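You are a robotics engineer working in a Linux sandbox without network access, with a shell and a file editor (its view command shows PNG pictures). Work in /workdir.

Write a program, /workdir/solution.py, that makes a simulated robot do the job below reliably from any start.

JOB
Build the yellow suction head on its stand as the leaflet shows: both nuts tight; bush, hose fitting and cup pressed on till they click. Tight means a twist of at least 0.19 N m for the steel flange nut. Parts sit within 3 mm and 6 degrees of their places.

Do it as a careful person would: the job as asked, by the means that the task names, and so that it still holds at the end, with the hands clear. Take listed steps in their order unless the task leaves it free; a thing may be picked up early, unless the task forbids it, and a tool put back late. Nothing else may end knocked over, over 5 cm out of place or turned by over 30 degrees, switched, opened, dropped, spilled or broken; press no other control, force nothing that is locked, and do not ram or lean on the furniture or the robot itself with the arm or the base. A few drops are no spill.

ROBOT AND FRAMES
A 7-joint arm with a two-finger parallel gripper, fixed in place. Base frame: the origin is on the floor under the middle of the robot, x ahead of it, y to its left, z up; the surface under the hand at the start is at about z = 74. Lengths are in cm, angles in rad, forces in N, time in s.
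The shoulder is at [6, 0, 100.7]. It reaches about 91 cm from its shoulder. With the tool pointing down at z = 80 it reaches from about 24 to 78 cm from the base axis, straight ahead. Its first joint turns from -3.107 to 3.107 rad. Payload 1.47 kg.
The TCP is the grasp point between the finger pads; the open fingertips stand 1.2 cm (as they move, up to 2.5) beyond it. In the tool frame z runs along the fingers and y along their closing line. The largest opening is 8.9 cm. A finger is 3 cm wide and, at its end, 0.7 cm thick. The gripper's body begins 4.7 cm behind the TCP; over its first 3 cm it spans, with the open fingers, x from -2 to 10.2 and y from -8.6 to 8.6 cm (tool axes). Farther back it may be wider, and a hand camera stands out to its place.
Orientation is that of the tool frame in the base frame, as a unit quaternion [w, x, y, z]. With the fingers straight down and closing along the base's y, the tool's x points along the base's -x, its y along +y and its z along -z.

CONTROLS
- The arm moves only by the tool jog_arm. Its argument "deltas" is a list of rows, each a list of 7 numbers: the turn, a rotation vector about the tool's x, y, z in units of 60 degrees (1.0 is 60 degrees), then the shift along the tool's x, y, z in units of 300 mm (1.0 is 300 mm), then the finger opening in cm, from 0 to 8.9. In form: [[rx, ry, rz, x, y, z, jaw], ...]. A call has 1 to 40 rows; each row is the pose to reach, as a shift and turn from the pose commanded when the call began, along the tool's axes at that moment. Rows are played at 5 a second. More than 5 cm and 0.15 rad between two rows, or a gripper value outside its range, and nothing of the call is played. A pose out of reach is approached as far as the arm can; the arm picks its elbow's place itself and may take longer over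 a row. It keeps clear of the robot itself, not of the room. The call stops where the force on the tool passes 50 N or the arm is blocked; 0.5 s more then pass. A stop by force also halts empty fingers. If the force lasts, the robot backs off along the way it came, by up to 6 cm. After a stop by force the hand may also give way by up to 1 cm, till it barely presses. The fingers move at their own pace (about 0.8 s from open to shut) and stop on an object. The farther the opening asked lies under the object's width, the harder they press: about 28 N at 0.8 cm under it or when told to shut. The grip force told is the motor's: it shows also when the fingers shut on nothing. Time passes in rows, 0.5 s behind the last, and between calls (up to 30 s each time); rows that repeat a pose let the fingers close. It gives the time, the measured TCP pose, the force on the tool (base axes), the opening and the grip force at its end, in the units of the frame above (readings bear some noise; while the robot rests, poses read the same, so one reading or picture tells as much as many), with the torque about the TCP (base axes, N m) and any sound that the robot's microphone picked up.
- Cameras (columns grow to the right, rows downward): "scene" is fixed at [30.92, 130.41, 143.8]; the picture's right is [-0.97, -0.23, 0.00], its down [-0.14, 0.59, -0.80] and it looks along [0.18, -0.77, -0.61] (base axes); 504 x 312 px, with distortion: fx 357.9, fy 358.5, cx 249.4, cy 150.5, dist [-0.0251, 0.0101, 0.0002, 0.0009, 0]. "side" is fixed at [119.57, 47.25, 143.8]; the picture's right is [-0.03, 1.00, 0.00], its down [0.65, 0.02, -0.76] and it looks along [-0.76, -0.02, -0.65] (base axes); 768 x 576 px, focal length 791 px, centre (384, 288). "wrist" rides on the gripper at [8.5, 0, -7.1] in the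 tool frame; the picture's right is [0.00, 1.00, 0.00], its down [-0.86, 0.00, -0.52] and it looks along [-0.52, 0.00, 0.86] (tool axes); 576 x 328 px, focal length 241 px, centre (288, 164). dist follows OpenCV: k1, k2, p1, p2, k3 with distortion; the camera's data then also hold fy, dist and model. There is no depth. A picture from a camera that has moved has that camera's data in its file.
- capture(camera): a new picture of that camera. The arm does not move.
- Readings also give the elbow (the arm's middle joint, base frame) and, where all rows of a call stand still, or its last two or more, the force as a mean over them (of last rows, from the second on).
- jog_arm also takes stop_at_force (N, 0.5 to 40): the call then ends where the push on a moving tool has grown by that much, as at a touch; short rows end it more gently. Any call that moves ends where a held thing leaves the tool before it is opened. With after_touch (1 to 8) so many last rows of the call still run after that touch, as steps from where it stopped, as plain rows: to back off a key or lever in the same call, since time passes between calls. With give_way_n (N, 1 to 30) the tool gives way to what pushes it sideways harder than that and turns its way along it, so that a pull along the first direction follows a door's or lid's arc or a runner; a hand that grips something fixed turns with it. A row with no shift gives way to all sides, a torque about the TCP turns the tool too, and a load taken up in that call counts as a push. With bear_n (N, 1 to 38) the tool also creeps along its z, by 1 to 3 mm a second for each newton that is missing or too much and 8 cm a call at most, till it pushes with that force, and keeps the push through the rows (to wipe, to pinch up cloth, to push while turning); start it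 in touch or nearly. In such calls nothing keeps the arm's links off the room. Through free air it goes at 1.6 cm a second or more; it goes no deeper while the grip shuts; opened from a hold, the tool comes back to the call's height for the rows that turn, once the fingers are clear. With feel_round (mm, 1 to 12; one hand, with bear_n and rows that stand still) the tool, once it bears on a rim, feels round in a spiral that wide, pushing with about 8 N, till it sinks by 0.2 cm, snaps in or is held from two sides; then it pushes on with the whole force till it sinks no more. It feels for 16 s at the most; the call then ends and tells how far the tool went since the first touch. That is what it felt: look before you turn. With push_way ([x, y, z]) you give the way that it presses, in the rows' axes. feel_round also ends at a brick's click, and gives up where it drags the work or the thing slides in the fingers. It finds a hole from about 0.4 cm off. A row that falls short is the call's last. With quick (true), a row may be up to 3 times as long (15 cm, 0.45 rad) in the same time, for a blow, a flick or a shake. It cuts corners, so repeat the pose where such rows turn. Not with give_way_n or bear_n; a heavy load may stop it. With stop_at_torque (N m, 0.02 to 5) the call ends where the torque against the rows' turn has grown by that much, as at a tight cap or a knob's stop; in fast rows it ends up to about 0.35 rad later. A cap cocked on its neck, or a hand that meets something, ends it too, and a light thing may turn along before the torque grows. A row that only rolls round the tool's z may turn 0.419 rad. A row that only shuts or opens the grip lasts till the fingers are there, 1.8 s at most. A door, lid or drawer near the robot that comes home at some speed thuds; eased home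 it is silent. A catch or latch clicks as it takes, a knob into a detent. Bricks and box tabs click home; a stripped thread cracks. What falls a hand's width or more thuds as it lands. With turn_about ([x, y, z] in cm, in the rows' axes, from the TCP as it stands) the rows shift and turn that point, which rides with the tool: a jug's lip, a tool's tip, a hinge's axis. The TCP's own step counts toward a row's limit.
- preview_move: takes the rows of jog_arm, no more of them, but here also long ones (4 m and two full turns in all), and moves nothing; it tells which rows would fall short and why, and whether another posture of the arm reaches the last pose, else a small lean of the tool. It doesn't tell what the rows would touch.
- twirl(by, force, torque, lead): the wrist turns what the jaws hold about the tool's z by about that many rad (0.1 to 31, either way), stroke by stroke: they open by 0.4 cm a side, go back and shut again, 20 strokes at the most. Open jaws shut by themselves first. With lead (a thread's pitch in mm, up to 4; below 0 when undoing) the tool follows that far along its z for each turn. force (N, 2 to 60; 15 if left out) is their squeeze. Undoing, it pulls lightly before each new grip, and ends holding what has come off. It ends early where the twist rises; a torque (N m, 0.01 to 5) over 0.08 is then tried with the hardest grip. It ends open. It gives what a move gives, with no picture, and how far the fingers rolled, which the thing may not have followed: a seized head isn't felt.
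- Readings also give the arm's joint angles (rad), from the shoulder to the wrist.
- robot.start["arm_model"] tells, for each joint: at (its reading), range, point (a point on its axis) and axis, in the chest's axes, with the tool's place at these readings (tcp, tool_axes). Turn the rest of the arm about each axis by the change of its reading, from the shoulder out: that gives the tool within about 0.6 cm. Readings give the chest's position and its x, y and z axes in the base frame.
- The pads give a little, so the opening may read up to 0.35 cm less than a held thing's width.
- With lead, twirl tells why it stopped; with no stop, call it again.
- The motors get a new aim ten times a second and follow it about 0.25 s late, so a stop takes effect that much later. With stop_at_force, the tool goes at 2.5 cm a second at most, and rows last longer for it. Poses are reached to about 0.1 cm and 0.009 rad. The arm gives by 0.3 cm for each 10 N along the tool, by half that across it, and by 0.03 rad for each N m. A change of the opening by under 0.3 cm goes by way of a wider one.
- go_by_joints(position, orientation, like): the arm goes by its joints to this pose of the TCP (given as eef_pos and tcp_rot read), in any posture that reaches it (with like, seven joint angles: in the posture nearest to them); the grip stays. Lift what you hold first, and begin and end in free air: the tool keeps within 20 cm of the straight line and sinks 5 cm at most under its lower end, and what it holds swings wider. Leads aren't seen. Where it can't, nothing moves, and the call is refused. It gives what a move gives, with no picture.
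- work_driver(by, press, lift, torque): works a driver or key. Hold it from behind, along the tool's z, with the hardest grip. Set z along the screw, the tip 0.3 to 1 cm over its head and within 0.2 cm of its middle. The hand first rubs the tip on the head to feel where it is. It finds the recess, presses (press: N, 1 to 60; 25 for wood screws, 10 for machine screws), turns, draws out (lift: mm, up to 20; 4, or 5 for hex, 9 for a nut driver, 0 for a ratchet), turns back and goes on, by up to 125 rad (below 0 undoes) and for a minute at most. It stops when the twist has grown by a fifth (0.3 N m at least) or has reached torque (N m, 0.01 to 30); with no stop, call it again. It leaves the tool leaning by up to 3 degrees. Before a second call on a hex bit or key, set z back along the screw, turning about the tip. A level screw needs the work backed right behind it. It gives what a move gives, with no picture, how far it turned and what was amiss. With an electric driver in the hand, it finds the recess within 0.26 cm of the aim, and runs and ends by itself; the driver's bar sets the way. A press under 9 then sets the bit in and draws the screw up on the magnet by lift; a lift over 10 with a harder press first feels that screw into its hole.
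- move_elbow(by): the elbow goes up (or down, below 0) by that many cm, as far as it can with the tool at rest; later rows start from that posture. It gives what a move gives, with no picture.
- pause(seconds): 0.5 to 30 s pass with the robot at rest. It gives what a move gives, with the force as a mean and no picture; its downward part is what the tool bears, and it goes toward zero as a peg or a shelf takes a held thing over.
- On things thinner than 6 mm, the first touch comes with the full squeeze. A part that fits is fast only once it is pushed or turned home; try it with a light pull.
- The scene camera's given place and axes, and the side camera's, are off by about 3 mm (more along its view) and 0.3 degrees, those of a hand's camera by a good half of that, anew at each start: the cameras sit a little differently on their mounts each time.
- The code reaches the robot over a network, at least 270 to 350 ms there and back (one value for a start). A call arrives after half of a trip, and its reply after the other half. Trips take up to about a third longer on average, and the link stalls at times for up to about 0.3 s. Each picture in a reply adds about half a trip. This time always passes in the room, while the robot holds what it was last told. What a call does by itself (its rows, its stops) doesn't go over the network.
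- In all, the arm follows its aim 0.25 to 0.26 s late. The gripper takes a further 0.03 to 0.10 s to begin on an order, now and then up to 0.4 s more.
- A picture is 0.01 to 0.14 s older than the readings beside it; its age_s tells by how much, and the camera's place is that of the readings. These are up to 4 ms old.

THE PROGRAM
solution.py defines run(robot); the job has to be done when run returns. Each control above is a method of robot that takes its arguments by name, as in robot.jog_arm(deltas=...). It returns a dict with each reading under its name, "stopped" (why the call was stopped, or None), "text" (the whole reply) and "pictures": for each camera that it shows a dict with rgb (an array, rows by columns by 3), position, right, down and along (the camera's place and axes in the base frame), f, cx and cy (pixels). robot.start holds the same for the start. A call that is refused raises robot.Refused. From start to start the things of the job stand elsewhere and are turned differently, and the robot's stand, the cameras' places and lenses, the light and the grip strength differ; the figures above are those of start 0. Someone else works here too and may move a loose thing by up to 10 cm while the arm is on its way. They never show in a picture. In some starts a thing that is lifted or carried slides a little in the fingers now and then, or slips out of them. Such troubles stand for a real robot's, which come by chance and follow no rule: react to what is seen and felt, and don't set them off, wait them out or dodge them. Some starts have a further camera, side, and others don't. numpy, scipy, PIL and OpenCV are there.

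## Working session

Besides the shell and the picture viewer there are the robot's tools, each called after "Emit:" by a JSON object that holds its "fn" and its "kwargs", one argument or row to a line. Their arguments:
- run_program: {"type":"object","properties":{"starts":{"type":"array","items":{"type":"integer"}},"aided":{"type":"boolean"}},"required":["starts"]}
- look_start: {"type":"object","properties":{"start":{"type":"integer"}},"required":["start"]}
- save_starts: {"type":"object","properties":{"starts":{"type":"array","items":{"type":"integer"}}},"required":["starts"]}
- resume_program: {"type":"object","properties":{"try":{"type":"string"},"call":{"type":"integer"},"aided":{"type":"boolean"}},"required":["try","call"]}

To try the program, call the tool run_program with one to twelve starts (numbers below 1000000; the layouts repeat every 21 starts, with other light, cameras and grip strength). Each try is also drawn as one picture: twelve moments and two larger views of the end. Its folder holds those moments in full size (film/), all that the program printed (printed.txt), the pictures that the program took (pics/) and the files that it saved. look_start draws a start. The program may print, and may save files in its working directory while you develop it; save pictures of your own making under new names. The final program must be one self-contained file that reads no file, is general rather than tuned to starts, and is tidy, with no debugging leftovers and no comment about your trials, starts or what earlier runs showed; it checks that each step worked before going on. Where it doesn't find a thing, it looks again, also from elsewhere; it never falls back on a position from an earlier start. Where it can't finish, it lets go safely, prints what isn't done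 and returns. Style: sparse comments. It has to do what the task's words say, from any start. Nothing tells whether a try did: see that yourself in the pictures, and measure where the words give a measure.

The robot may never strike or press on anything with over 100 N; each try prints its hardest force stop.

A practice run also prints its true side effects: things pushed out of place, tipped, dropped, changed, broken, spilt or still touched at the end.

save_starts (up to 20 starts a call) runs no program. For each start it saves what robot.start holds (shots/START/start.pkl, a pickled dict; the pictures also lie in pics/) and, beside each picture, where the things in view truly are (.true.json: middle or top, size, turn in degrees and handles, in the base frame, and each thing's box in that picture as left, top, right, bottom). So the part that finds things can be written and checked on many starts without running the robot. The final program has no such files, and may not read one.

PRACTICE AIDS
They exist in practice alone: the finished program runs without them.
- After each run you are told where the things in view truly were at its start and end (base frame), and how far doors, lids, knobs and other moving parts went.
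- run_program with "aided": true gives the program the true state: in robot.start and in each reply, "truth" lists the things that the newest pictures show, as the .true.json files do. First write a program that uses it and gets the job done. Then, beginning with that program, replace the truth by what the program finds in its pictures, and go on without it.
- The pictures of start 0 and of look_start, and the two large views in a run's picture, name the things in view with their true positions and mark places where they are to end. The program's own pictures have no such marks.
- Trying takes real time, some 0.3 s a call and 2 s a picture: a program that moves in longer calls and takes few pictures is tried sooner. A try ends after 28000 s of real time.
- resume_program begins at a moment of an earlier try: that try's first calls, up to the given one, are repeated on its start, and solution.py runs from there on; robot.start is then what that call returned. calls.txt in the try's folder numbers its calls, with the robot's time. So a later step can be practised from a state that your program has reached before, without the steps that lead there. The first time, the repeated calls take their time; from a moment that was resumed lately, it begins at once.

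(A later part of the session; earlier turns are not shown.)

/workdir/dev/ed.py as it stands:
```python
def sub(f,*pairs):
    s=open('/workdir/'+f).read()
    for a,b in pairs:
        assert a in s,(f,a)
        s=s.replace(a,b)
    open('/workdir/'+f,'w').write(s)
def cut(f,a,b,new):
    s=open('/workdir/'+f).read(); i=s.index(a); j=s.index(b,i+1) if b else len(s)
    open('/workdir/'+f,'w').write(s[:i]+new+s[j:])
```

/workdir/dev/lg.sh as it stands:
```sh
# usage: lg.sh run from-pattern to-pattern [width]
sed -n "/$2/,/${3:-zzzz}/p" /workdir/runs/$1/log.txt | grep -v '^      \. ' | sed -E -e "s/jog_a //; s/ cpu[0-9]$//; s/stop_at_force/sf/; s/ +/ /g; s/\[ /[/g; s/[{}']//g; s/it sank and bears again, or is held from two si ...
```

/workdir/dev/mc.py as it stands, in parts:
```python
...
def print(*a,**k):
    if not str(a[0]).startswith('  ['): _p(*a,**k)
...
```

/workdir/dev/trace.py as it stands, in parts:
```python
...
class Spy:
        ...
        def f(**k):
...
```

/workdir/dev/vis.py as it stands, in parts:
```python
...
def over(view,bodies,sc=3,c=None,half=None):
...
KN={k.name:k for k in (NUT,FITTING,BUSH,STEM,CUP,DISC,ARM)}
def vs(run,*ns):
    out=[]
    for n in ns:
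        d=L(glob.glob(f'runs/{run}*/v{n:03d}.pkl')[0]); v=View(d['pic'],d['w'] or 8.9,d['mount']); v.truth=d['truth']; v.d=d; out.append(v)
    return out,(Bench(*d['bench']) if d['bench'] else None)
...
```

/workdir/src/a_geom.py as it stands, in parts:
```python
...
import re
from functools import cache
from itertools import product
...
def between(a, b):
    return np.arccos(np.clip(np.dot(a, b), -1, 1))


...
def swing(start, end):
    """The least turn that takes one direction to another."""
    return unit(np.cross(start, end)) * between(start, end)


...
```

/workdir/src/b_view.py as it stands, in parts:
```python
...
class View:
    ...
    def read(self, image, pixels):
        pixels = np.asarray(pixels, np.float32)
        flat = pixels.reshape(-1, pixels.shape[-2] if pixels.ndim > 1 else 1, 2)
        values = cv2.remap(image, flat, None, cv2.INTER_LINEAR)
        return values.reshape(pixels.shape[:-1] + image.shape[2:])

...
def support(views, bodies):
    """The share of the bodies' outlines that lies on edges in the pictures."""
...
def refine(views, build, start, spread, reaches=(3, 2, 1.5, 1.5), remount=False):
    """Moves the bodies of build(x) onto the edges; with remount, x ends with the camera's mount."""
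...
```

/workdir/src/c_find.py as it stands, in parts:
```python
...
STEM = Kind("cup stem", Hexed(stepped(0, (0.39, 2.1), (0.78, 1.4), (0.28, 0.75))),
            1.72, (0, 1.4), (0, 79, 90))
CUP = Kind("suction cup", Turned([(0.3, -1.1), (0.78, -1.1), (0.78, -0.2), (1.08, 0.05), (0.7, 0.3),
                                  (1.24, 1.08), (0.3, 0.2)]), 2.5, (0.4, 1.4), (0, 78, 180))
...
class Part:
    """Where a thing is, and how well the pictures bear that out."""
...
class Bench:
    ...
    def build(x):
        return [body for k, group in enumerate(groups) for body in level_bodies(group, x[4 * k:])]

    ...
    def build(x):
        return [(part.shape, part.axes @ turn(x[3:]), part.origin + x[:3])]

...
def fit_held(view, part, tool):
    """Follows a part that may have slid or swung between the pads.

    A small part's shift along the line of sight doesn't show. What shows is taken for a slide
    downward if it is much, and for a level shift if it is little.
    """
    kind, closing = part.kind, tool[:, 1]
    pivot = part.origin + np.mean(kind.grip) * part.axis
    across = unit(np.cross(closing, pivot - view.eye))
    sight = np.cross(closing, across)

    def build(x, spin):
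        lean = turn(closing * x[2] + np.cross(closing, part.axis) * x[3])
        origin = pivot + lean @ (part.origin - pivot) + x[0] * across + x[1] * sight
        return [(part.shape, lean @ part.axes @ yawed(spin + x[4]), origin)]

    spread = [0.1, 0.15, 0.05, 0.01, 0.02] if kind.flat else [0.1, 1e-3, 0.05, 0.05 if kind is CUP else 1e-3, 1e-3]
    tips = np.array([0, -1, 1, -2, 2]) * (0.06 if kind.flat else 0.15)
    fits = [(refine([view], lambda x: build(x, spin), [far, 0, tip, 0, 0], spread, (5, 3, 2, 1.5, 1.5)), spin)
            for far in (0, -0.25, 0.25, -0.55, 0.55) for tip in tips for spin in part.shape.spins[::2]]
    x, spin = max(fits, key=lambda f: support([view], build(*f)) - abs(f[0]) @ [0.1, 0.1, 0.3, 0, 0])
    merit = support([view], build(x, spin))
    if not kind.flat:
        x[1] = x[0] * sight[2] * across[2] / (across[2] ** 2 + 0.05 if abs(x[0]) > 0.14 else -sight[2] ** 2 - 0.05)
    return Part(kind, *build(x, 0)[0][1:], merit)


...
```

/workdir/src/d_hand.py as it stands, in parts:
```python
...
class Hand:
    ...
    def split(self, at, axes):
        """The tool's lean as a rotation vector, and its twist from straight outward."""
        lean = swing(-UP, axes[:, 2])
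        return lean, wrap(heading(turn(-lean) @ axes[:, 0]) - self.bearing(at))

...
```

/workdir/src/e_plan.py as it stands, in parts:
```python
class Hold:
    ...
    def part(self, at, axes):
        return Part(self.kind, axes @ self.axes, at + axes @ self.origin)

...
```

```bash
cd /workdir; sh dev/lg.sh 028_start229 "flange nut: done" "left the fingers" 190; echo; sh dev/lg.sh 028_start226 "suction arm: done" "flange nut: done" 210; echo;  sh dev/lg.sh 028_start222 "flange nut: done" "looking for" 210 | head -22
```

```text
flange nut: done
 [147 564s] inspect [< nut [-4.22 -12.88 0.26] t52 m0.52> v42]
 [147 564s] transfer <plan rho45 o[1.08 0. 2.05] take lean7 tw-16 4.0 put lean45 tw-67 4.0 end[-0. 2.5 8.05] t0>
 [156 589s] take w2.27 o[1.11 0. 2. ] q[0.62 0.1 0.44 2.53 -0.18 0.42 0.43]
 [157]  at[-3.53 -12.36 14.15] F[0.7 -1.3 -1. ] w0.98 heard: thud | row 8: the held thing left the tool 
the flange nut has left the fingers

suction arm: done
 [99 263s] inspect [< nut [-4.39 -12.02 0.7 ] t0 m0.58> v31]
 [99 263s] transfer <plan rho0 o[0. 0. 2.12] take lean0 tw0 4.0 put lean0 tw18 4.0 end[0. -2.5 8.05] t0>
 [106 280s] take w2.41 o[-0.01 0. 2.13] q[1.15 0.34 -0.02 2.1 0.01 0.69 -0. ]
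 [108 283s] fit_held v33 < nut [0.06 -2.67 9.86] t2 m0.64> d[-0.15 -0. -0.01] a2.0 m0 0.29
 [116] sf: 3 at[0.02 -2.41 10.63] F[-0.2 0.3 0.3] w2.41 row 6: touch 
 [117] bear_n: 6, feel_round: 4 at[-0.09 -2.53 10.12] F[0.2 -1.13 5.13] w2.41 went: [-0.15, -0.02, -0.52] | row 4: sank 
 [125 317s] on_seat v36 < nut [-0.01 -2.52 8.15] t0 m0.59> off[-0.01 -0.02 0.65]
 [135] twirl  at[0.04 -2.57 10.69] F[0.14 -0.42 2.44] w0.0 fingers rolled: 2.426 | stopped: the grip shut on nothing 
 [144 519s] on_seat v39 < nut [0.04 -2.58 7.52] t0 m0.57> off[0.04 -0.08 0.02]
the flange nut isnt home
 [151 535s] on_seat v42 < nut [0.04 -2.59 7.51] t1 m0.58> off[0.04 -0.09 0.01]
 [159] twirl  at[0.08 -2.84 10.76] F[0.24 0.13 -0.03] w3.61 fingers rolled: 6.528 | stopped: it turns too hard, or the strokes slip, at about 0.27 N m 
 [168 613s] on_seat v45 < nut [-0. -2.54 7.49] t2 m0.58> off[-0. -0.04 -0.01]
flange nut: done

flange nut: done
 [155 545s] inspect [< nut [6.53 10.99 -0.1 ] t0 m0.50> v42]
 [155 545s] transfer <plan rho0 o[0. 0. 2.12] take lean0 tw-1 4.0 put lean0 tw-2 4.0 end[-0. 2.5 8.05] t0>
 [164 566s] take w2.34 o[-0.03 0. 2.11] q[0.79 0.87 0.24 1.27 -0.21 1.03 0.13]
 [166 569s] fit_held v44 < nut [-0.09 2.28 10.12] t1 m0.61> d[0.02 0. 0. ] a0.5 m0 0.56
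 [174] sf: 3 at[-0.02 2.49 10.17] F[1.1 0.7 -0.4] w2.34 row 8: touch 
 [182 598s] on_seat v47 < nut [-0.02 2.5 8.14] t1 m0.56> off[-0.02 0. 0.64]
 [192] twirl  at[0.01 2.61 10.16] F[0.02 -0.22 0.17] w3.57 fingers rolled: 13.963 
 [194] twirl  at[0.07 2.65 9.94] F[-0.18 0.24 -0.16] w3.52 fingers rolled: 14.294 
 [203 971s] on_seat v50 < nut [0.04 2.55 7.54] t2 m0.55> off[0.04 0.05 0.04]
the flange nut isnt home
 [210 986s] on_seat v53 < nut [0.05 2.55 7.56] t2 m0.56> off[0.05 0.05 0.06]
 [216] twirl  at[-0.02 2.63 9.98] F[0.14 0.1 0.04] w3.73 fingers rolled: 3.648 | stopped: the twist at the wrist rose to the torque asked for 
 [225 1047s] on_seat v56 < nut [0.03 2.55 7.52] t3 m0.54> off[0.03 0.05 0.02]
flange nut: done
 [231 1063s] inspect [v59]
looking for the hose fitting
```

```bash
cd /workdir && sh dev/lg.sh 028_start224 "cup stem: done" "suction cup: done" 170
```

```text
cup stem: done
 [312 1040s] inspect [< cup [12.85 -7.97 1.1 ] t0 m0.51> v80]
 [312 1040s] transfer <plan rho0 o[0. 0. 2.77] take lean0 tw-21 4.1 put lean0 tw-6 4.1 end[11.49 -0.17 10.42] t0>
 [321 1058s] take w2.49 o[0.05 0. 2.83] q[0.4 0.39 0.2 2. -0.11 0.76 0.45]
 [323 1061s] fit_held v82 < cup [11.43 -0.19 12.63] t2 m0.50> d[-0.11 0.03 -0.01] a2.2 m0 0.25
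 [331] sf: 3 at[11.46 -0.21 14.03] F[0. 1.1 1.7] w2.39 row 7: touch 
 [332] bear_n: 6, feel_round: 4 at[11.42 -0.22 14.01] F[-0.4 0.16 5.3 ] w2.39 went: [-0.03, 0.06, 0.0] | row 4: sank 
 [335 1078s] fit_held v83 < cup [11.53 -0.23 12.72] t1 m0.27> d[-0.04 0.01 -0. ] a0.8 m0 0.23
 [343] sf: 3 at[11.59 -0.06 14.01] F[0.2 -0.7 0. ] w2.39 row 5: touch 
 [344] bear_n: 6, feel_round: 4 at[11.71 0.1 14.09] F[-0.9 0.43 5.62] w2.39 went: [0.15, 0.04, 0.08] | heard: pop | row 4: sank 
 [347 1095s] fit_held v84 < cup [11.45 -0.07 12.63] t0 m0.28> d[-0.14 0.01 -0.01] a0.5 m0 0.09
 [355] sf: 3 at[11.72 -0.06 14.04] F[-0.1 -0.5 0.3] w2.39 heard: snap | row 6: touch 
 [356] bear_n: 6, feel_round: 4 at[11.73 -0.32 14.07] F[-0.4 0.33 5.71] w2.39 went: [-0.17, -0.21, 0.05] | row 4: sank 
 [359 1114s] fit_held v85 < cup [11.47 -0.21 12.71] t1 m0.26> d[-0.06 0.02 -0. ] a1.0 m0 0.22
 [367] sf: 3 at[11.58 -0.16 14.04] F[-0.2 0. 1.1] w2.39 row 5: touch 
 [368] bear_n: 6, feel_round: 4 at[11.68 -0.42 14.05] F[-0.63 0.61 5.69] w2.39 went: [-0.11, -0.25, 0.06] | row 4: sank 
 [371 1132s] fit_held v86 < cup [11.48 -0.13 12.74] t8 m0.30> d[0.08 0.01 -0.01] a7.6 m0 0.23
 [379] sf: 3 at[11.6 0.16 14. ] F[-0.4 0.1 -0.1] w2.39 row 6: touch 
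 [380] bear_n: 6, feel_round: 4 at[11.77 0.23 14.04] F[-0.71 -0.25 5.68] w2.39 went: [0.16, -0.12, 0.02] | row 4: sank 
 [383 1150s] fit_held v87 < cup [11.5 -0.32 12.79] t1 m0.28> d[-0.02 0.01 0. ] a0.9 m0 0.27
 [391] sf: 3 at[11.59 0.08 14.02] F[1. 0.9 0.9] w2.39 row 4: touch 
 [392] bear_n: 6, feel_round: 4 at[11.59 -0.12 14.02] F[-0.67 0.4 5.69] w2.39 went: [-0.17, -0.19, 0.05] | row 4: sank 
the suction cup didnt go on
 [396 1172s] fit_held v88 < cup [17.98 -4.93 3.18] t1 m0.22> d[0.04 0.01 -0. ] a0.6 m0 0.23
 [404] sf: 2 at[18.05 -4.65 3.94] F[0.8 0.6 1. ] w2.39 row 11: touch 
 [412 1202s] on_seat v91 < cup [11.69 -0.28 10.28] t13 m0.12> NONE
 [418 1218s] inspect [v94]
 [424 1238s] inspect [v97]
 [430 1254s] inspect [v100]
 [436 1270s] inspect [v103]
looking for the suction cup
 [457 1316s] take_stock <disc [-0.04 0.04 5.78] t0 m0.00> < arm [-0.01 0.05 6.79] t0 m0.42> < nut [-0.04 -2.51 7.51] t2 m0.00> < nut [-0.02 2.52 7.49] t1 m0.00> <ting [6.
 [463 1340s] inspect [< cup [12.79 -8.96 1.1 ] t0 m0.51> v116]
 [463 1340s] transfer <plan rho0 o[0. 0. 2.77] take lean0 tw-22 4.1 put lean0 tw-6 4.1 end[11.49 -0.17 10.42] t0>
 [471 1358s] take w2.43 o[0.01 0. 2.8 ] q[0.28 0.38 0.32 2.04 -0.17 0.76 0.49]
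 [473 1361s] fit_held v118 < cup [11.35 -0.21 12.67] t1 m0.47> d[-0.05 -0.02 -0. ] a1.5 m0 0.37
 [481] sf: 3 at[11.43 -0.14 13.21] F[-0.4 0.8 2.7] w2.43 heard: snap 
 [489 1393s] on_seat v121 < cup [11.48 -0.17 10.36] t1 m0.47> off[-0.02 -0.02 -0.06]
 [493] sf: 4 at[11.46 -0.08 13.99] F[-0.3 -0.4 0.4] w0.0 row 12: touch 
 [500 1421s] on_seat v124 < cup [11.5 -0.16 10.41] t1 m0.45> off[-0.01 -0.01 -0.01]
suction cup: done
```

```bash
cd /workdir && for r in 028_start226 028_start222 028_start223; do grep "twirl\|flange nut: done" runs/$r/log.txt | sed -E -e "s/ +/ /g; s/\[ /[/g; s/[{}']//g" | cut -c1-170; done; grep -h "transfer <plan.*end\[11" runs/02[678]*/log.txt | grep " 10.42" | grep -o "end\[[^]]*" | awk '{printf "%s ", $2}'; echo; grep -h "on_seat" runs/028_start226/log.txt | grep -o "o\[[34].*" | cut -c1-70 | head -8
```

```text
 [133] twirl  at[-0.07 -2.53 10.47] F[-0.12 0.13 -0.23] w3.54 fingers rolled: 17.994 
 [134] twirl  at[-0.04 -2.51 10.24] F[-0.01 0.03 0.11] w3.54 fingers rolled: 17.994 
 [135] twirl  at[0.04 -2.57 10.69] F[0.14 -0.42 2.44] w0.0 fingers rolled: 2.426 | stopped: the grip shut on nothing 
 [159] twirl  at[0.08 -2.84 10.76] F[0.24 0.13 -0.03] w3.61 fingers rolled: 6.528 | stopped: it turns too hard, or the strokes slip, at about 0.27 N m 
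flange nut: done
 [207] twirl  at[-0.1 2.51 10.3 ] F[0.07 0.19 -0.12] w3.52 fingers rolled: 17.994 
 [208] twirl  at[-0.06 2.43 9.88] F[0.01 0.02 -0.05] w3.52 fingers rolled: 17.994 
 [209] twirl  at[-0.06 2.51 9.88] F[-0.05 -0.07 0.04] w3.52 fingers rolled: 2.304 | stopped: the twist at the wrist rose to the torque asked for 
flange nut: done
 [138] twirl  at[-0.05 -2.44 10.34] F[0.07 0.06 0.06] w3.64 fingers rolled: 17.994 
 [139] twirl  at[-0.07 -2.42 9.99] F[-0.09 0.09 -0.09] w3.53 fingers rolled: 17.994 
 [140] twirl  at[-0.07 -2.44 9.94] F[0.01 -0.11 -0.08] w3.49 fingers rolled: 2.862 | stopped: the twist at the wrist rose to the torque asked for 
flange nut: done
 [190] twirl  at[0.04 2.59 10.58] F[-0.14 -0.04 -0.01] w3.65 fingers rolled: 17.994 
 [191] twirl  at[-0.04 2.61 10.25] F[0.06 0.05 0. ] w3.51 fingers rolled: 17.994 
 [192] twirl  at[0.01 2.61 10.16] F[0.02 -0.22 0.17] w3.57 fingers rolled: 13.963 
 [193] twirl  at[0.1 2.71 10.04] F[-0.11 0.44 -0.1 ] w3.64 fingers rolled: 15.708 
 [194] twirl  at[0.07 2.65 9.94] F[-0.18 0.24 -0.16] w3.52 fingers rolled: 14.294 
 [216] twirl  at[-0.02 2.63 9.98] F[0.14 0.1 0.04] w3.73 fingers rolled: 3.648 | stopped: the twist at the wrist rose to the torque asked for 
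flange nut: done
 [137] twirl  at[0.01 -2.6 10.23] F[-0.13 0.34 0.09] w3.52 fingers rolled: 17.994 
 [138] twirl  at[-0. -2.65 10.08] F[-0.1 -0.03 0.04] w3.52 fingers rolled: 16.581 
 [139] twirl  at[-0.02 -2.58 10.19] F[-0.09 0.04 0. ] w3.47 fingers rolled: 8.36 
 [140] twirl  at[-0. -2.59 10.23] F[0.09 -0.06 -0.24] w3.62 fingers rolled: 2.513 | stopped: the twist at the wrist rose to the torque asked for 
flange nut: done
 [190] twirl  at[0.04 2.43 10.3 ] F[0.01 -0.08 -0.23] w3.67 fingers rolled: 17.994 
 [191] twirl  at[0.04 2.49 9.99] F[-0.06 -0.01 0.22] w3.67 fingers rolled: 16.232 
 [192] twirl  at[0.03 2.39 9.98] F[-0.05 0.14 0. ] w3.59 fingers rolled: 4.451 | stopped: the twist at the wrist rose to the torque asked for 
flange nut: done
-0.08 0.09 -0.18 0.17 0.06 -0.11 -0.19 -0.02 -0.1 -0.06 -0.11 0.01 -0.15 -0.11 0.03 -0.06 -0.04 0.04 -0.02 -0.16 -0.02 -0.17 -0.17 -0.08 -0.43 0.04 -0.18 -0.04 
o[39.22 50.91 74.7 ] arm  cpu1
o[39.22 50.91 74.7 ] arm  cpu2
o[39.22 50.91 74.7 ] arm < arm [0.06 0.03 7.21] t7 m0.63> cpu2
o[39.22 50.91 74.7 ] arm < arm [ 0.03 -0.    6.78] t1 m0.63> cpu2
o[39.22 50.91 74.7 ] arm < arm [ 0.01 -0.03  6.78] t1 m0.64> cpu2
o[39.1  50.67 74.7 ] arm < arm [ 0.   -0.05  6.77] t0 m0.64> cpu2
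o[39.1  50.67 74.7 ] arm < arm [ 0.01 -0.09  6.81] t1 m0.57> cpu2
o[39.1  50.67 74.7 ] arm < arm [ 0.01 -0.06  6.77] t0 m0.60> cpu1
```

```bash
cd /workdir && cat > /tmp/t2.py <<'E'
exec(open('dev/vis.py').read())
V_,b=vs('028_start224',82,83,85,88,118)
ims=[]
for v in V_:
    h=v.d['hold']; bodies=[]; print(v.d['w'])
    c=v.d['p']+v.d['R']@[0,0,2.7]
    if h: bodies=[(CUP.shape,v.d['R']@h[1],v.d['p']+v.d['R']@h[2])]
    ims.append(np.vstack([over(v,[],3,c,50),over(v,bodies,3,c,50)]))
cv2.imwrite('/tmp/a.png',np.hstack(ims))
E
python3 /tmp/t2.py; grep -A12 "fit_held v82" runs/028_start224/log.txt | cut -c1-120
```

```text
2.49
2.39
2.39
2.39
2.43
  [323 1061s] fit_held v82 < cup [11.43 -0.19 12.63] t2 m0.50> d[-0.11  0.03 -0.01] a2.2 m0 0.25 cpu0
      . [ 0.05 -0.15  0.74] n3
      . [-0.    0.09  0.2 ] n2
      . [-0.    0.07  0.2 ] n1
      . [ 0.08 -0.05 -0.04] n1
      . [-0.03  0.03 -0.04] n1
      . [-0.02  0.04 -0.02] n1
      . [-0.06 -0.07 -0.  ] n1
    [331] jog_a {'stop_at_force': 3} at[11.46 -0.21 14.03] F[0.  1.1 1.7] w2.39 row 7: touch 
      . [-0.13 -0.07 -0.21] n14
    [332] jog_a {'bear_n': 6, 'feel_round': 4} at[11.42 -0.22 14.01] F[-0.4   0.16  5.3 ] w2.39 went: [-0.03, 0.06, 0.0]
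      . [-0.15 -0.06 -0.23] n4
      . [-0.06 -0.02  1.22] n3
```

View /tmp/a.png

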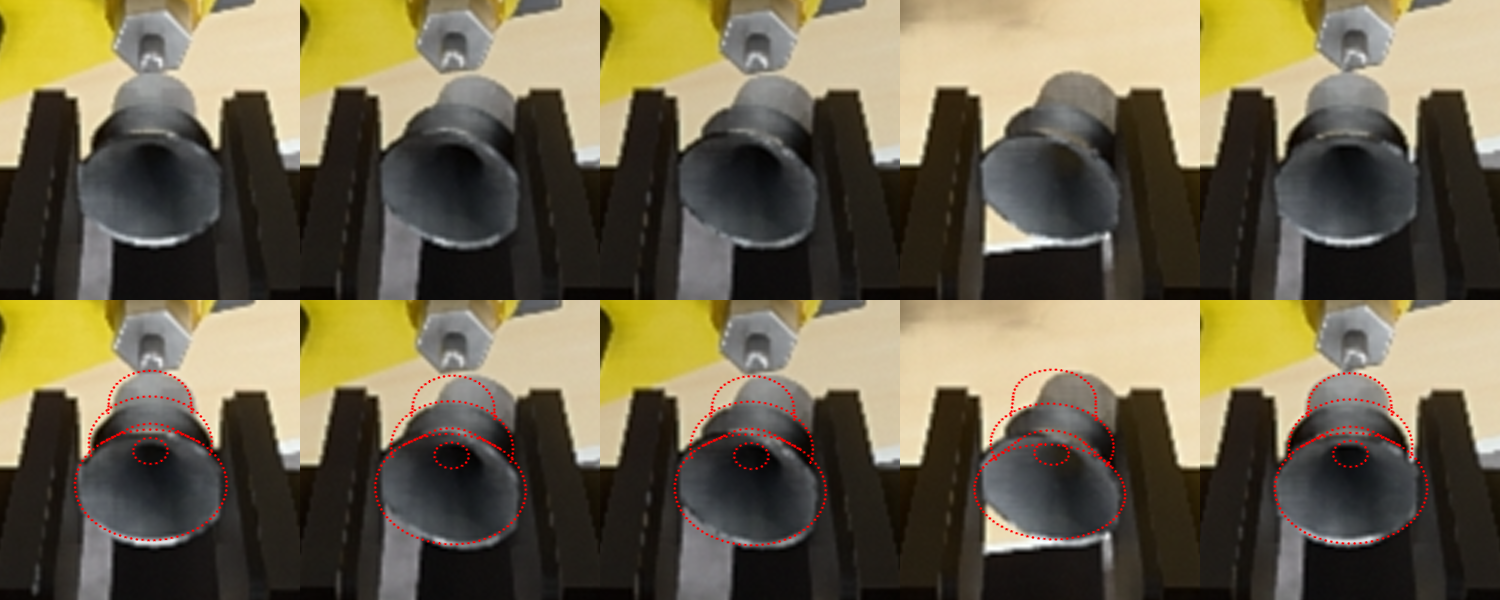

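```bash
cd /workdir && cp -r src /tmp/src_before && python3 - <<'E'
exec(open('dev/ed.py').read())
cut('src/c_find.py',"    spread = [0.1, 0.15, 0.05, 0.01, 0.02] if kind.flat","    merit = support([view], build(x, spin))",'''    sideways = {CUP: (0, -0.26, 0.26), STEM: (0, -0.13, 0.13)}.get(kind, (0,))
    spread = ([0.1, 0.15, 0.05, 0.01, 0.02] if kind.flat
              else [0.1, 1e-3, 0.05, 0.05 if kind is CUP else 1e-3, 1e-3])
    tips = np.array([0, -1, 1, -2, 2]) * (0.06 if kind.flat else 0.15)
    fits = [(refine([view], partial(build, spin=spin), [far, 0, tip, side, 0], spread,
                    (5, 3, 2, 1.5, 1.5)), spin)
            for far, tip, side, spin in product((0, -0.25, 0.25, -0.55, 0.55), tips, sideways,
                                                part.shape.spins[::2])]
    x, spin = max(fits, key=lambda f: support([view], build(*f)) - abs(f[0]) @ [0.1, 0.1, 0.3, 0.3, 0])
''')
sub('src/a_geom.py',("import cache","import cache, partial"))
E
grep -n -A3 "abs(f\[0\])" src/c_find.py; cat dev/ed.py; cat > /tmp/t3.py <<'E'
exec(open('dev/vis.py').read())
import re
for log in sorted(glob.glob('runs/02[678]_*/log.txt')):
    run=log.split('/')[1]
    for l in open(log):
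        m=re.search(r'fit_held v(\d+) <( cup|stem).* m(\S+)> d(\[.*\]) a(\S+)',l)
        if not m: continue
        (v,),b=vs(run,int(m[1])); h=v.d['hold']; R=v.d['R']; k=KN[h[0]]
        p=Part(k,R@h[1],v.d['p']+R@h[2]); t=time.process_time(); s=fit_held(v,p,R)
        a=np.degrees(between(s.axis,p.axis))
        if abs(a-float(m[5]))>1.5 or abs(s.merit-float(m[3]))>0.04: print(run,m[1],m[2],'old',m[3],m[5],'new %.2f %.1f'%(s.merit,a),np.degrees(swing(p.axis,s.axis))@R,(s.origin-p.origin)@R,'%.1fs'%(time.process_time()-t))
E
python3 /tmp/t3.py
```

```text
367:    x, spin = max(fits, key=lambda f: support([view], build(*f)) - abs(f[0]) @ [0.1, 0.1, 0.3, 0.3, 0])
368-    merit = support([view], build(x, spin))
369-    if not kind.flat:
370-        x[1] = x[0] * sight[2] * across[2] / (across[2] ** 2 + 0.05 if abs(x[0]) > 0.14 else -sight[2] ** 2 - 0.05)
def sub(f,*pairs):
    s=open('/workdir/'+f).read()
    for a,b in pairs:
        assert a in s,(f,a)
        s=s.replace(a,b)
    open('/workdir/'+f,'w').write(s)
def cut(f,a,b,new):
    s=open('/workdir/'+f).read(); i=s.index(a); j=s.index(b,i+1) if b else len(s)
    open('/workdir/'+f,'w').write(s[:i]+new+s[j:])
026_start107 74 stem old 0.23 0.0 new 0.27 7.5 [-7.447 -0.621  0.   ] [0.028 0.091 0.659] 3.1s
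026_start107 75 stem old 0.11 0.6 new 0.34 7.4 [-7.447  0.018 -0.003] [-0.086  0.091 -0.01 ] 3.0s
026_start107 76 stem old 0.08 0.9 new 0.34 7.5 [-7.448 -0.802 -0.003] [-0.043  0.091 -0.008] 3.0s
026_start107 77 stem old 0.12 0.1 new 0.38 7.9 [-7.448 -2.533 -0.003] [-0.118  0.091 -0.01 ] 3.3s
026_start107 78 stem old 0.12 1.2 new 0.37 7.7 [-7.449 -2.06  -0.003] [-0.122  0.091 -0.011] 2.9s
026_start107 79 stem old 0.12 0.2 new 0.37 7.5 [-7.446 -1.22  -0.003] [-0.162  0.091 -0.012] 2.6s
026_start107 80 stem old 0.09 1.9 new 0.26 7.5 [-7.449 -0.231 -0.003] [-0.052  0.091 -0.008] 3.1sTraceback (most recent call last):
  File "/tmp/t3.py", line 8, in <module>
    (v,),b=vs(run,int(m[1])); h=v.d['hold']; R=v.d['R']; k=KN[h[0]]
                                                              ~^^^
TypeError: 'NoneType' object is not subscriptable
```

```bash
cd /workdir && wc -l src/* && cat mk.sh && ls
```

```text
  193 src/a_geom.py
  134 src/b_view.py
  468 src/c_find.py
  165 src/d_hand.py
  243 src/e_plan.py
  556 src/f_job.py
 1759 total
cd /workdir; if [ "$1" = final ]; then cat src/*.py > solution.py; else cat src/*.py dev/trace.py > solution.py; fi; python3 -m py_compile solution.py
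__pycache__
dev
mk.sh
mont.py
pics
runs
shots
solution.py
src
src_old
start0
tab.py
v
```

```bash
cd /workdir && cat src/a_geom.py src/b_view.py
```

```text
"""Builds the yellow suction head on its stand. Lengths are in cm, forces in N."""
import re
from functools import cache, partial
from itertools import product

import cv2
import numpy as np
from scipy.spatial.transform import Rotation

UP = np.array([0.0, 0.0, 1.0])


class Trouble(Exception):
    pass


def unit(v):
    v = np.asarray(v, float)
    return v / np.maximum(np.linalg.norm(v, axis=-1, keepdims=True), 1e-9)


def turn(vector):
    return Rotation.from_rotvec(vector).as_matrix()


def turn_of(matrix):
    return Rotation.from_matrix(matrix).as_rotvec()


def yawed(angle):
    c, s = np.cos(angle), np.sin(angle)
    return np.array([[c, -s, 0], [s, c, 0], [0, 0, 1.0]])


def wrap(angle, period=2 * np.pi):
    return (angle + period / 2) % period - period / 2


def heading(v):
    return np.arctan2(v[1], v[0])


def apart(a, b):
    return np.hypot(a[0] - b[0], a[1] - b[1])


def between(a, b):
    return np.arccos(np.clip(np.dot(a, b), -1, 1))


def tilted(yaw, tilt):
    """A frame whose z leans by tilt toward yaw."""
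    return yawed(yaw) @ turn([0, tilt, 0])


def swing(start, end):
    """The least turn that takes one direction to another."""
    return unit(np.cross(start, end)) * between(start, end)


def pointing(yaw, pitch=0.0):
    """Tool down, its camera toward yaw; a positive pitch lifts the camera."""
    return yawed(yaw) @ np.diag([1.0, -1.0, -1.0]) @ turn([0, pitch, 0])


def ring(radius, z=0.0, spacing=0.1):
    a = np.linspace(0, 2 * np.pi, max(12, int(2 * np.pi * radius / spacing)), endpoint=False)
    c, s = np.cos(a), np.sin(a)
    return np.c_[radius * c, radius * s, np.full(len(a), z)], np.c_[-s, c, 0 * a]


def segment(start, end, spacing=0.1):
    count = max(2, int(np.linalg.norm(end - start) / spacing))
    share = (np.arange(count)[:, None] + 0.5) / count
    return start + share * (end - start), np.tile(unit(end - start), (count, 1))


class Turned:
    """A round part, given by the (radius, z) outline of its half section."""
    spins = (0.0,)

    def __init__(self, section, spacing=0.1):
        self.section = np.array(section, float)
        self.spacing = spacing
        self.radius = self.section[:, 0].max()
        self.low, self.high = self.section[:, 1].min(), self.section[:, 1].max()
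        cells = np.round((self.section - [0, self.low]) * 100).astype(np.int32) + [0, 5]
        solid = cv2.fillPoly(np.zeros(cells.max(0)[::-1] + 6, np.uint8), [cells], 1)
        self.solid = cv2.erode(solid, np.ones((3, 3), np.uint8)) > 0
        self.skin = np.vstack([ring(r, z, 1.0)[0] for r, z in self.section])
        self.outlines = {}

    def contains(self, points):
        r = np.minimum(np.hypot(points[..., 0], points[..., 1]) * 100, self.solid.shape[1] - 1)
        z = np.clip((points[..., 2] - self.low) * 100 + 5.5, 0, self.solid.shape[0] - 1)
        return self.solid[z.astype(int), r.astype(int)]

    def outline_at(self, degrees):
        eye = tilted(0, np.radians(degrees))[:, 2]
        pieces = [ring(r, z, self.spacing) for r, z in self.section if r > 0]
        for (r0, z0), (r1, z1) in zip(self.section, self.section[1:]):
            if z1 - z0 < 0.15 or abs((r1 - r0) * eye[2]) >= (z1 - z0) * eye[0]:
                continue
            graze = np.arccos((r1 - r0) * eye[2] / ((z1 - z0) * eye[0]))
            pieces += [segment(yawed(a) @ [r0, 0, z0], yawed(a) @ [r1, 0, z1], self.spacing)
                       for a in (graze, -graze)]
        return self.unhidden(pieces, eye)

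    def unhidden(self, pieces, eye):
        points, tangents = (np.vstack(x) for x in zip(*pieces))
        rays = points[:, None] + np.arange(0.04, 2 * self.radius + 2, 0.04)[:, None] * eye
        seen = ~self.contains(rays).any(1)
        return points[seen], tangents[seen]

    def outline(self, eye):
        """The edge points and their tangents that show from eye, in the part's frame."""
        degrees = 3 * round(np.degrees(between(unit(eye), UP)) / 3)
        if degrees not in self.outlines:
            self.outlines[degrees] = self.outline_at(degrees)
        spin = yawed(heading(eye)).T
        return tuple(x @ spin for x in self.outlines[degrees])

    def drop(self, axis):
        """How far the lowest point lies under the origin."""
        return np.max(self.section[:, 0] * np.hypot(*axis[:2]) - self.section[:, 1] * axis[2])


class Hexed(Turned):
    """A round part whose widest stretch is a hexagon, its flats facing along x."""
    spins = np.radians([0, 15, 30, 45])

    def outline(self, eye):
        eye, pieces = unit(eye), []
        low, high = self.section[self.section[:, 0] == self.radius, 1]
        facing = [np.cos(k * np.pi / 3 - heading(eye)) > 0 for k in range(6)]
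        corners = [yawed((k - 0.5) * np.pi / 3) @ [1.155 * self.radius, 0, 0] for k in range(7)]
        for k in range(6):
            if facing[k] or facing[k - 1]:
                pieces.append(segment(corners[k] + low * UP, corners[k] + high * UP))
            pieces += [segment(corners[k] + z * UP, corners[k + 1] + z * UP)
                       for z, end in ((low, -1), (high, 1)) if facing[k] or end * eye[2] > 0]
        points, tangents = super().outline(eye)
        slim = np.hypot(points[:, 0], points[:, 1]) < self.radius - 0.05
        flats = self.unhidden(pieces, eye)
        return np.vstack([points[slim], flats[0]]), np.vstack([tangents[slim], flats[1]])


class Plate:
    """A flat part whose top is at z = 0: the hull of some circles, with holes."""
    spins = (0.0,)

    def __init__(self, circles, thickness, holes=(), spacing=0.25):
        self.spacing, self.thickness = spacing, thickness
        cloud = np.vstack([ring(r, 0, 0.02)[0][:, :2] + (x, y) for x, y, r in circles])
        hull = cloud[cv2.convexHull(cloud.astype(np.float32), returnPoints=False)[:, 0]]
        hull = np.vstack([hull, hull[:1]])
        way = np.r_[0, np.cumsum(np.linalg.norm(np.diff(hull, axis=0), axis=1))]
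        at = np.arange(0, way[-1], spacing)
        self.rim = np.c_[np.interp(at, way, hull[:, 0]), np.interp(at, way, hull[:, 1]), 0 * at]
        self.along = unit(np.roll(self.rim, -1, 0) - np.roll(self.rim, 1, 0))
        self.skin = self.rim[::4] - thickness * UP
        self.holes = [(ring(r)[0] + (x, y, 0), ring(r)[1]) for x, y, r in holes]

    def outline(self, eye):
        facing = np.sum((eye - self.rim) * np.cross(self.along, UP), axis=1) > 0
        pieces = [(self.rim - np.outer(facing * self.thickness, UP), self.along), *self.holes]
        return tuple(np.vstack(x) for x in zip(*pieces))


def oblong(x0, x1, y0, y1, radius):
    return [(x, y, radius) for x in (x0 + radius, x1 - radius) for y in (y0 + radius, y1 - radius)]


def fingertip(opening):
    """How far the fingertips stand beyond the TCP."""
    return np.sqrt(5.47 ** 2 - (opening / 2 - 0.9) ** 2) - 2.94


def finger_boxes(opening):
    y, z = opening / 2, fingertip(opening)
    one = [((-1.5, 1.5), (y, y + 0.7), (z - 3.8, z)),
           ((-1.0, 1.0), (y + 0.4, y + 1.35), (z - 4.0, z - 0.6)),
           ((-1.5, 1.5), (y - 0.1, y + 2.0), (z - 5.4, z - 3.7)),
           ((-1.5, 1.5), (y + 0.5, y + 3.3), (z - 7.0, z - 4.9)),
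           ((-0.7, 0.7), (y + 2.0, y + 4.6), (z - 8.5, z - 5.8))]
    return one + [(xs, (-ys[1], -ys[0]), zs) for xs, ys, zs in one]


def box_points(box, spacing):
    axes = [np.linspace(a, b, int((b - a) / spacing) + 2) for a, b in box]
    return np.stack(np.meshgrid(*axes), -1).reshape(-1, 3)


LENS_AT = np.array([8.5, 0.0, -7.1])
LENS_AXES = np.array([[0, 1, 0], [-0.8558, 0, -0.5174], [-0.5174, 0, 0.8558]]).T


class View:
    """A picture of the hand camera. mount corrects the camera's place and turn."""

    def __init__(self, picture, opening, mount, white=None):
        self.given = (np.array(picture["position"], float),
                      np.array([picture[k] for k in ("right", "down", "along")], float).T)
        self.f = picture["f"]
        self.middle = np.array([picture["cx"], picture["cy"]]) - 0.5
        self.remount(mount)
        self.rgb = np.asarray(picture["rgb"], np.float32)
        self.free = np.ones(self.rgb.shape[:2], np.uint8)
        for box in finger_boxes(opening):
            seen = (box_points(box, 9) - LENS_AT) @ LENS_AXES
            corners = np.round(self.middle + self.f * seen[:, :2] / seen[:, 2:]).astype(np.int32)
            cv2.fillConvexPoly(self.free, cv2.convexHull(corners), 0)
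        self.free = cv2.erode(self.free, np.ones((11, 11), np.uint8), borderValue=0)
        pixels = self.rgb[self.free > 0][::7]
        level = np.percentile(pixels.mean(1), 75)
        bright = pixels[pixels.mean(1) >= level]
        palest = np.median(bright[bright[:, 2] >= np.median(bright[:, 2])], axis=0)
        self.white = np.maximum(palest, 60) if white is None else white
        smooth = cv2.GaussianBlur(self.rgb * (200 / max(level, 60)), (0, 0), 0.6)
        self.gx = cv2.Scharr(smooth, -1, 1, 0, scale=1 / 32)
        self.gy = cv2.Scharr(smooth, -1, 0, 1, scale=1 / 32)
        xx, yy, xy = (self.gx ** 2).mean(2), (self.gy ** 2).mean(2), (self.gx * self.gy).mean(2)
        norm = self.free / (xx + yy + 0.4 * cv2.GaussianBlur(xx + yy, (0, 0), 1.5) + 4.0 ** 2)
        self.edges = np.dstack([(xx - yy) * norm, 2 * xy * norm]).astype(np.float32)

    def remount(self, mount):
        place, axes = self.given
        self.eye, self.axes = place + axes @ mount[:3], axes @ turn(mount[3:6])

    def project(self, points):
        seen = (points - self.eye) @ self.axes
        return self.middle + self.f * seen[..., :2] / np.maximum(seen[..., 2:], 0.5)

    def read(self, image, pixels):
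        pixels = np.asarray(pixels, np.float32)
        flat = pixels.reshape(-1, pixels.shape[-2] if pixels.ndim > 1 else 1, 2)
        values = cv2.remap(image, flat, None, cv2.INTER_LINEAR)
        return values.reshape(pixels.shape[:-1] + image.shape[2:])

    def shows(self, points):
        return self.read(self.free, self.project(points)) > 0

    def trace(self, shape, axes, origin):
        """A shape's outline: its own points, their pixels, normals and lengths in pixels."""
        points, tangents = shape.outline(np.linalg.solve(axes, self.eye - origin))
        pixels = self.project(points @ axes.T + origin)
        step = self.project((points + 0.01 * tangents) @ axes.T + origin) - pixels
        return points, pixels, unit(step[:, ::-1] * [1, -1]), 10 * np.hypot(*step.T)

    def nearest_edges(self, pixels, normals, reach):
        """Along each normal: the offset of the best edge, its weight and its bright side."""
        steps = np.arange(-reach - 0.5, reach + 0.6, 0.5)
        probes = pixels[:, None] + steps[:, None] * normals[:, None]
        gx, gy = self.read(self.gx, probes), self.read(self.gy, probes)
        nx, ny = normals.T[:, :, None, None]
        across, along = gx * nx + gy * ny, gx * ny - gy * nx
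        size = np.sqrt((across ** 2).mean(2))
        peak = (size[:, 1:-1] >= size[:, :-2]) & (size[:, 1:-1] > size[:, 2:])
        merit = peak * np.sqrt(size[:, 1:-1]) * np.exp(-0.7 * (steps[1:-1] / reach) ** 2)
        rows, best = np.arange(len(pixels)), merit.argmax(1) + 1
        a, b, c = (size[rows, best + k] for k in (-1, 0, 1))
        offset = steps[best] + np.clip(0.25 * (a - c) / np.minimum(a - 2 * b + c, -1e-6), -0.5, 0.5)
        weight = b ** 2 / (b ** 2 + 4 * (along[rows, best] ** 2).mean(1) + 8.0 ** 2)
        weight *= peak.any(1) * self.read(self.free, pixels)
        return offset, weight, np.sign(across[rows, best].sum(1))


def doubled(normals):
    nx, ny = normals.T
    return np.c_[nx * nx - ny * ny, 2 * nx * ny]


def support(views, bodies):
    """The share of the bodies' outlines that lies on edges in the pictures."""
    found = total = 1e-6
    for view in views:
        for body in bodies:
            _, pixels, normals, lengths = view.trace(*body)
            found += lengths @ np.sum(view.read(view.edges, pixels) * doubled(normals), axis=1)
            total += lengths @ view.read(view.free, pixels)
    return found / total


def refine(views, build, start, spread, reaches=(3, 2, 1.5, 1.5), remount=False):
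    """Moves the bodies of build(x) onto the edges; with remount, x ends with the camera's mount."""
    x, spread = np.array(start, float), np.array(spread, float)
    for reach in reaches:
        terms = []
        for view in views:
            if remount:
                view.remount(x[-6:])
            for index, body in enumerate(build(x)):
                points, pixels, normals, _ = view.trace(*body)
                offset, weight, bright = view.nearest_edges(pixels, normals, reach)
                good = weight > 0.1
                terms.append((view, index, points[good], normals[good],
                              (np.sum(pixels * normals, axis=1) + offset)[good],
                              weight[good], bright[good]))
        weights = np.concatenate([t[5] for t in terms])
        bright = np.concatenate([t[6] for t in terms])

        def misfit(values):
            bodies = build(values)
            if remount:
                for each in views:
                    each.remount(values[-6:])
            return np.concatenate([
                np.sum(v.project(p @ bodies[i][1].T + bodies[i][2]) * n, axis=1) - aim
                for v, i, p, n, aim, _, _ in terms])

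        errors = misfit(x)
        # The last column is the bloom that shifts every edge toward its dark side.
        slopes = np.column_stack([(misfit(x + d) - errors) * 100 for d in np.diag(spread / 100)]
                                 + [0.3 * bright])
        prior = np.r_[(x - start) / spread, 0]
        step = np.zeros(len(prior))
        for _ in range(6):
            w = weights / (1 + ((errors + slopes @ step) / (0.3 * reach)) ** 2) ** 2
            step = -np.linalg.solve(slopes.T @ (slopes * w[:, None]) + np.eye(len(step)),
                                    slopes.T @ (w * errors) + prior)
        x = x + step[:-1] * spread
    if remount:
        for view in views:
            view.remount(x[-6:])
    return x
```

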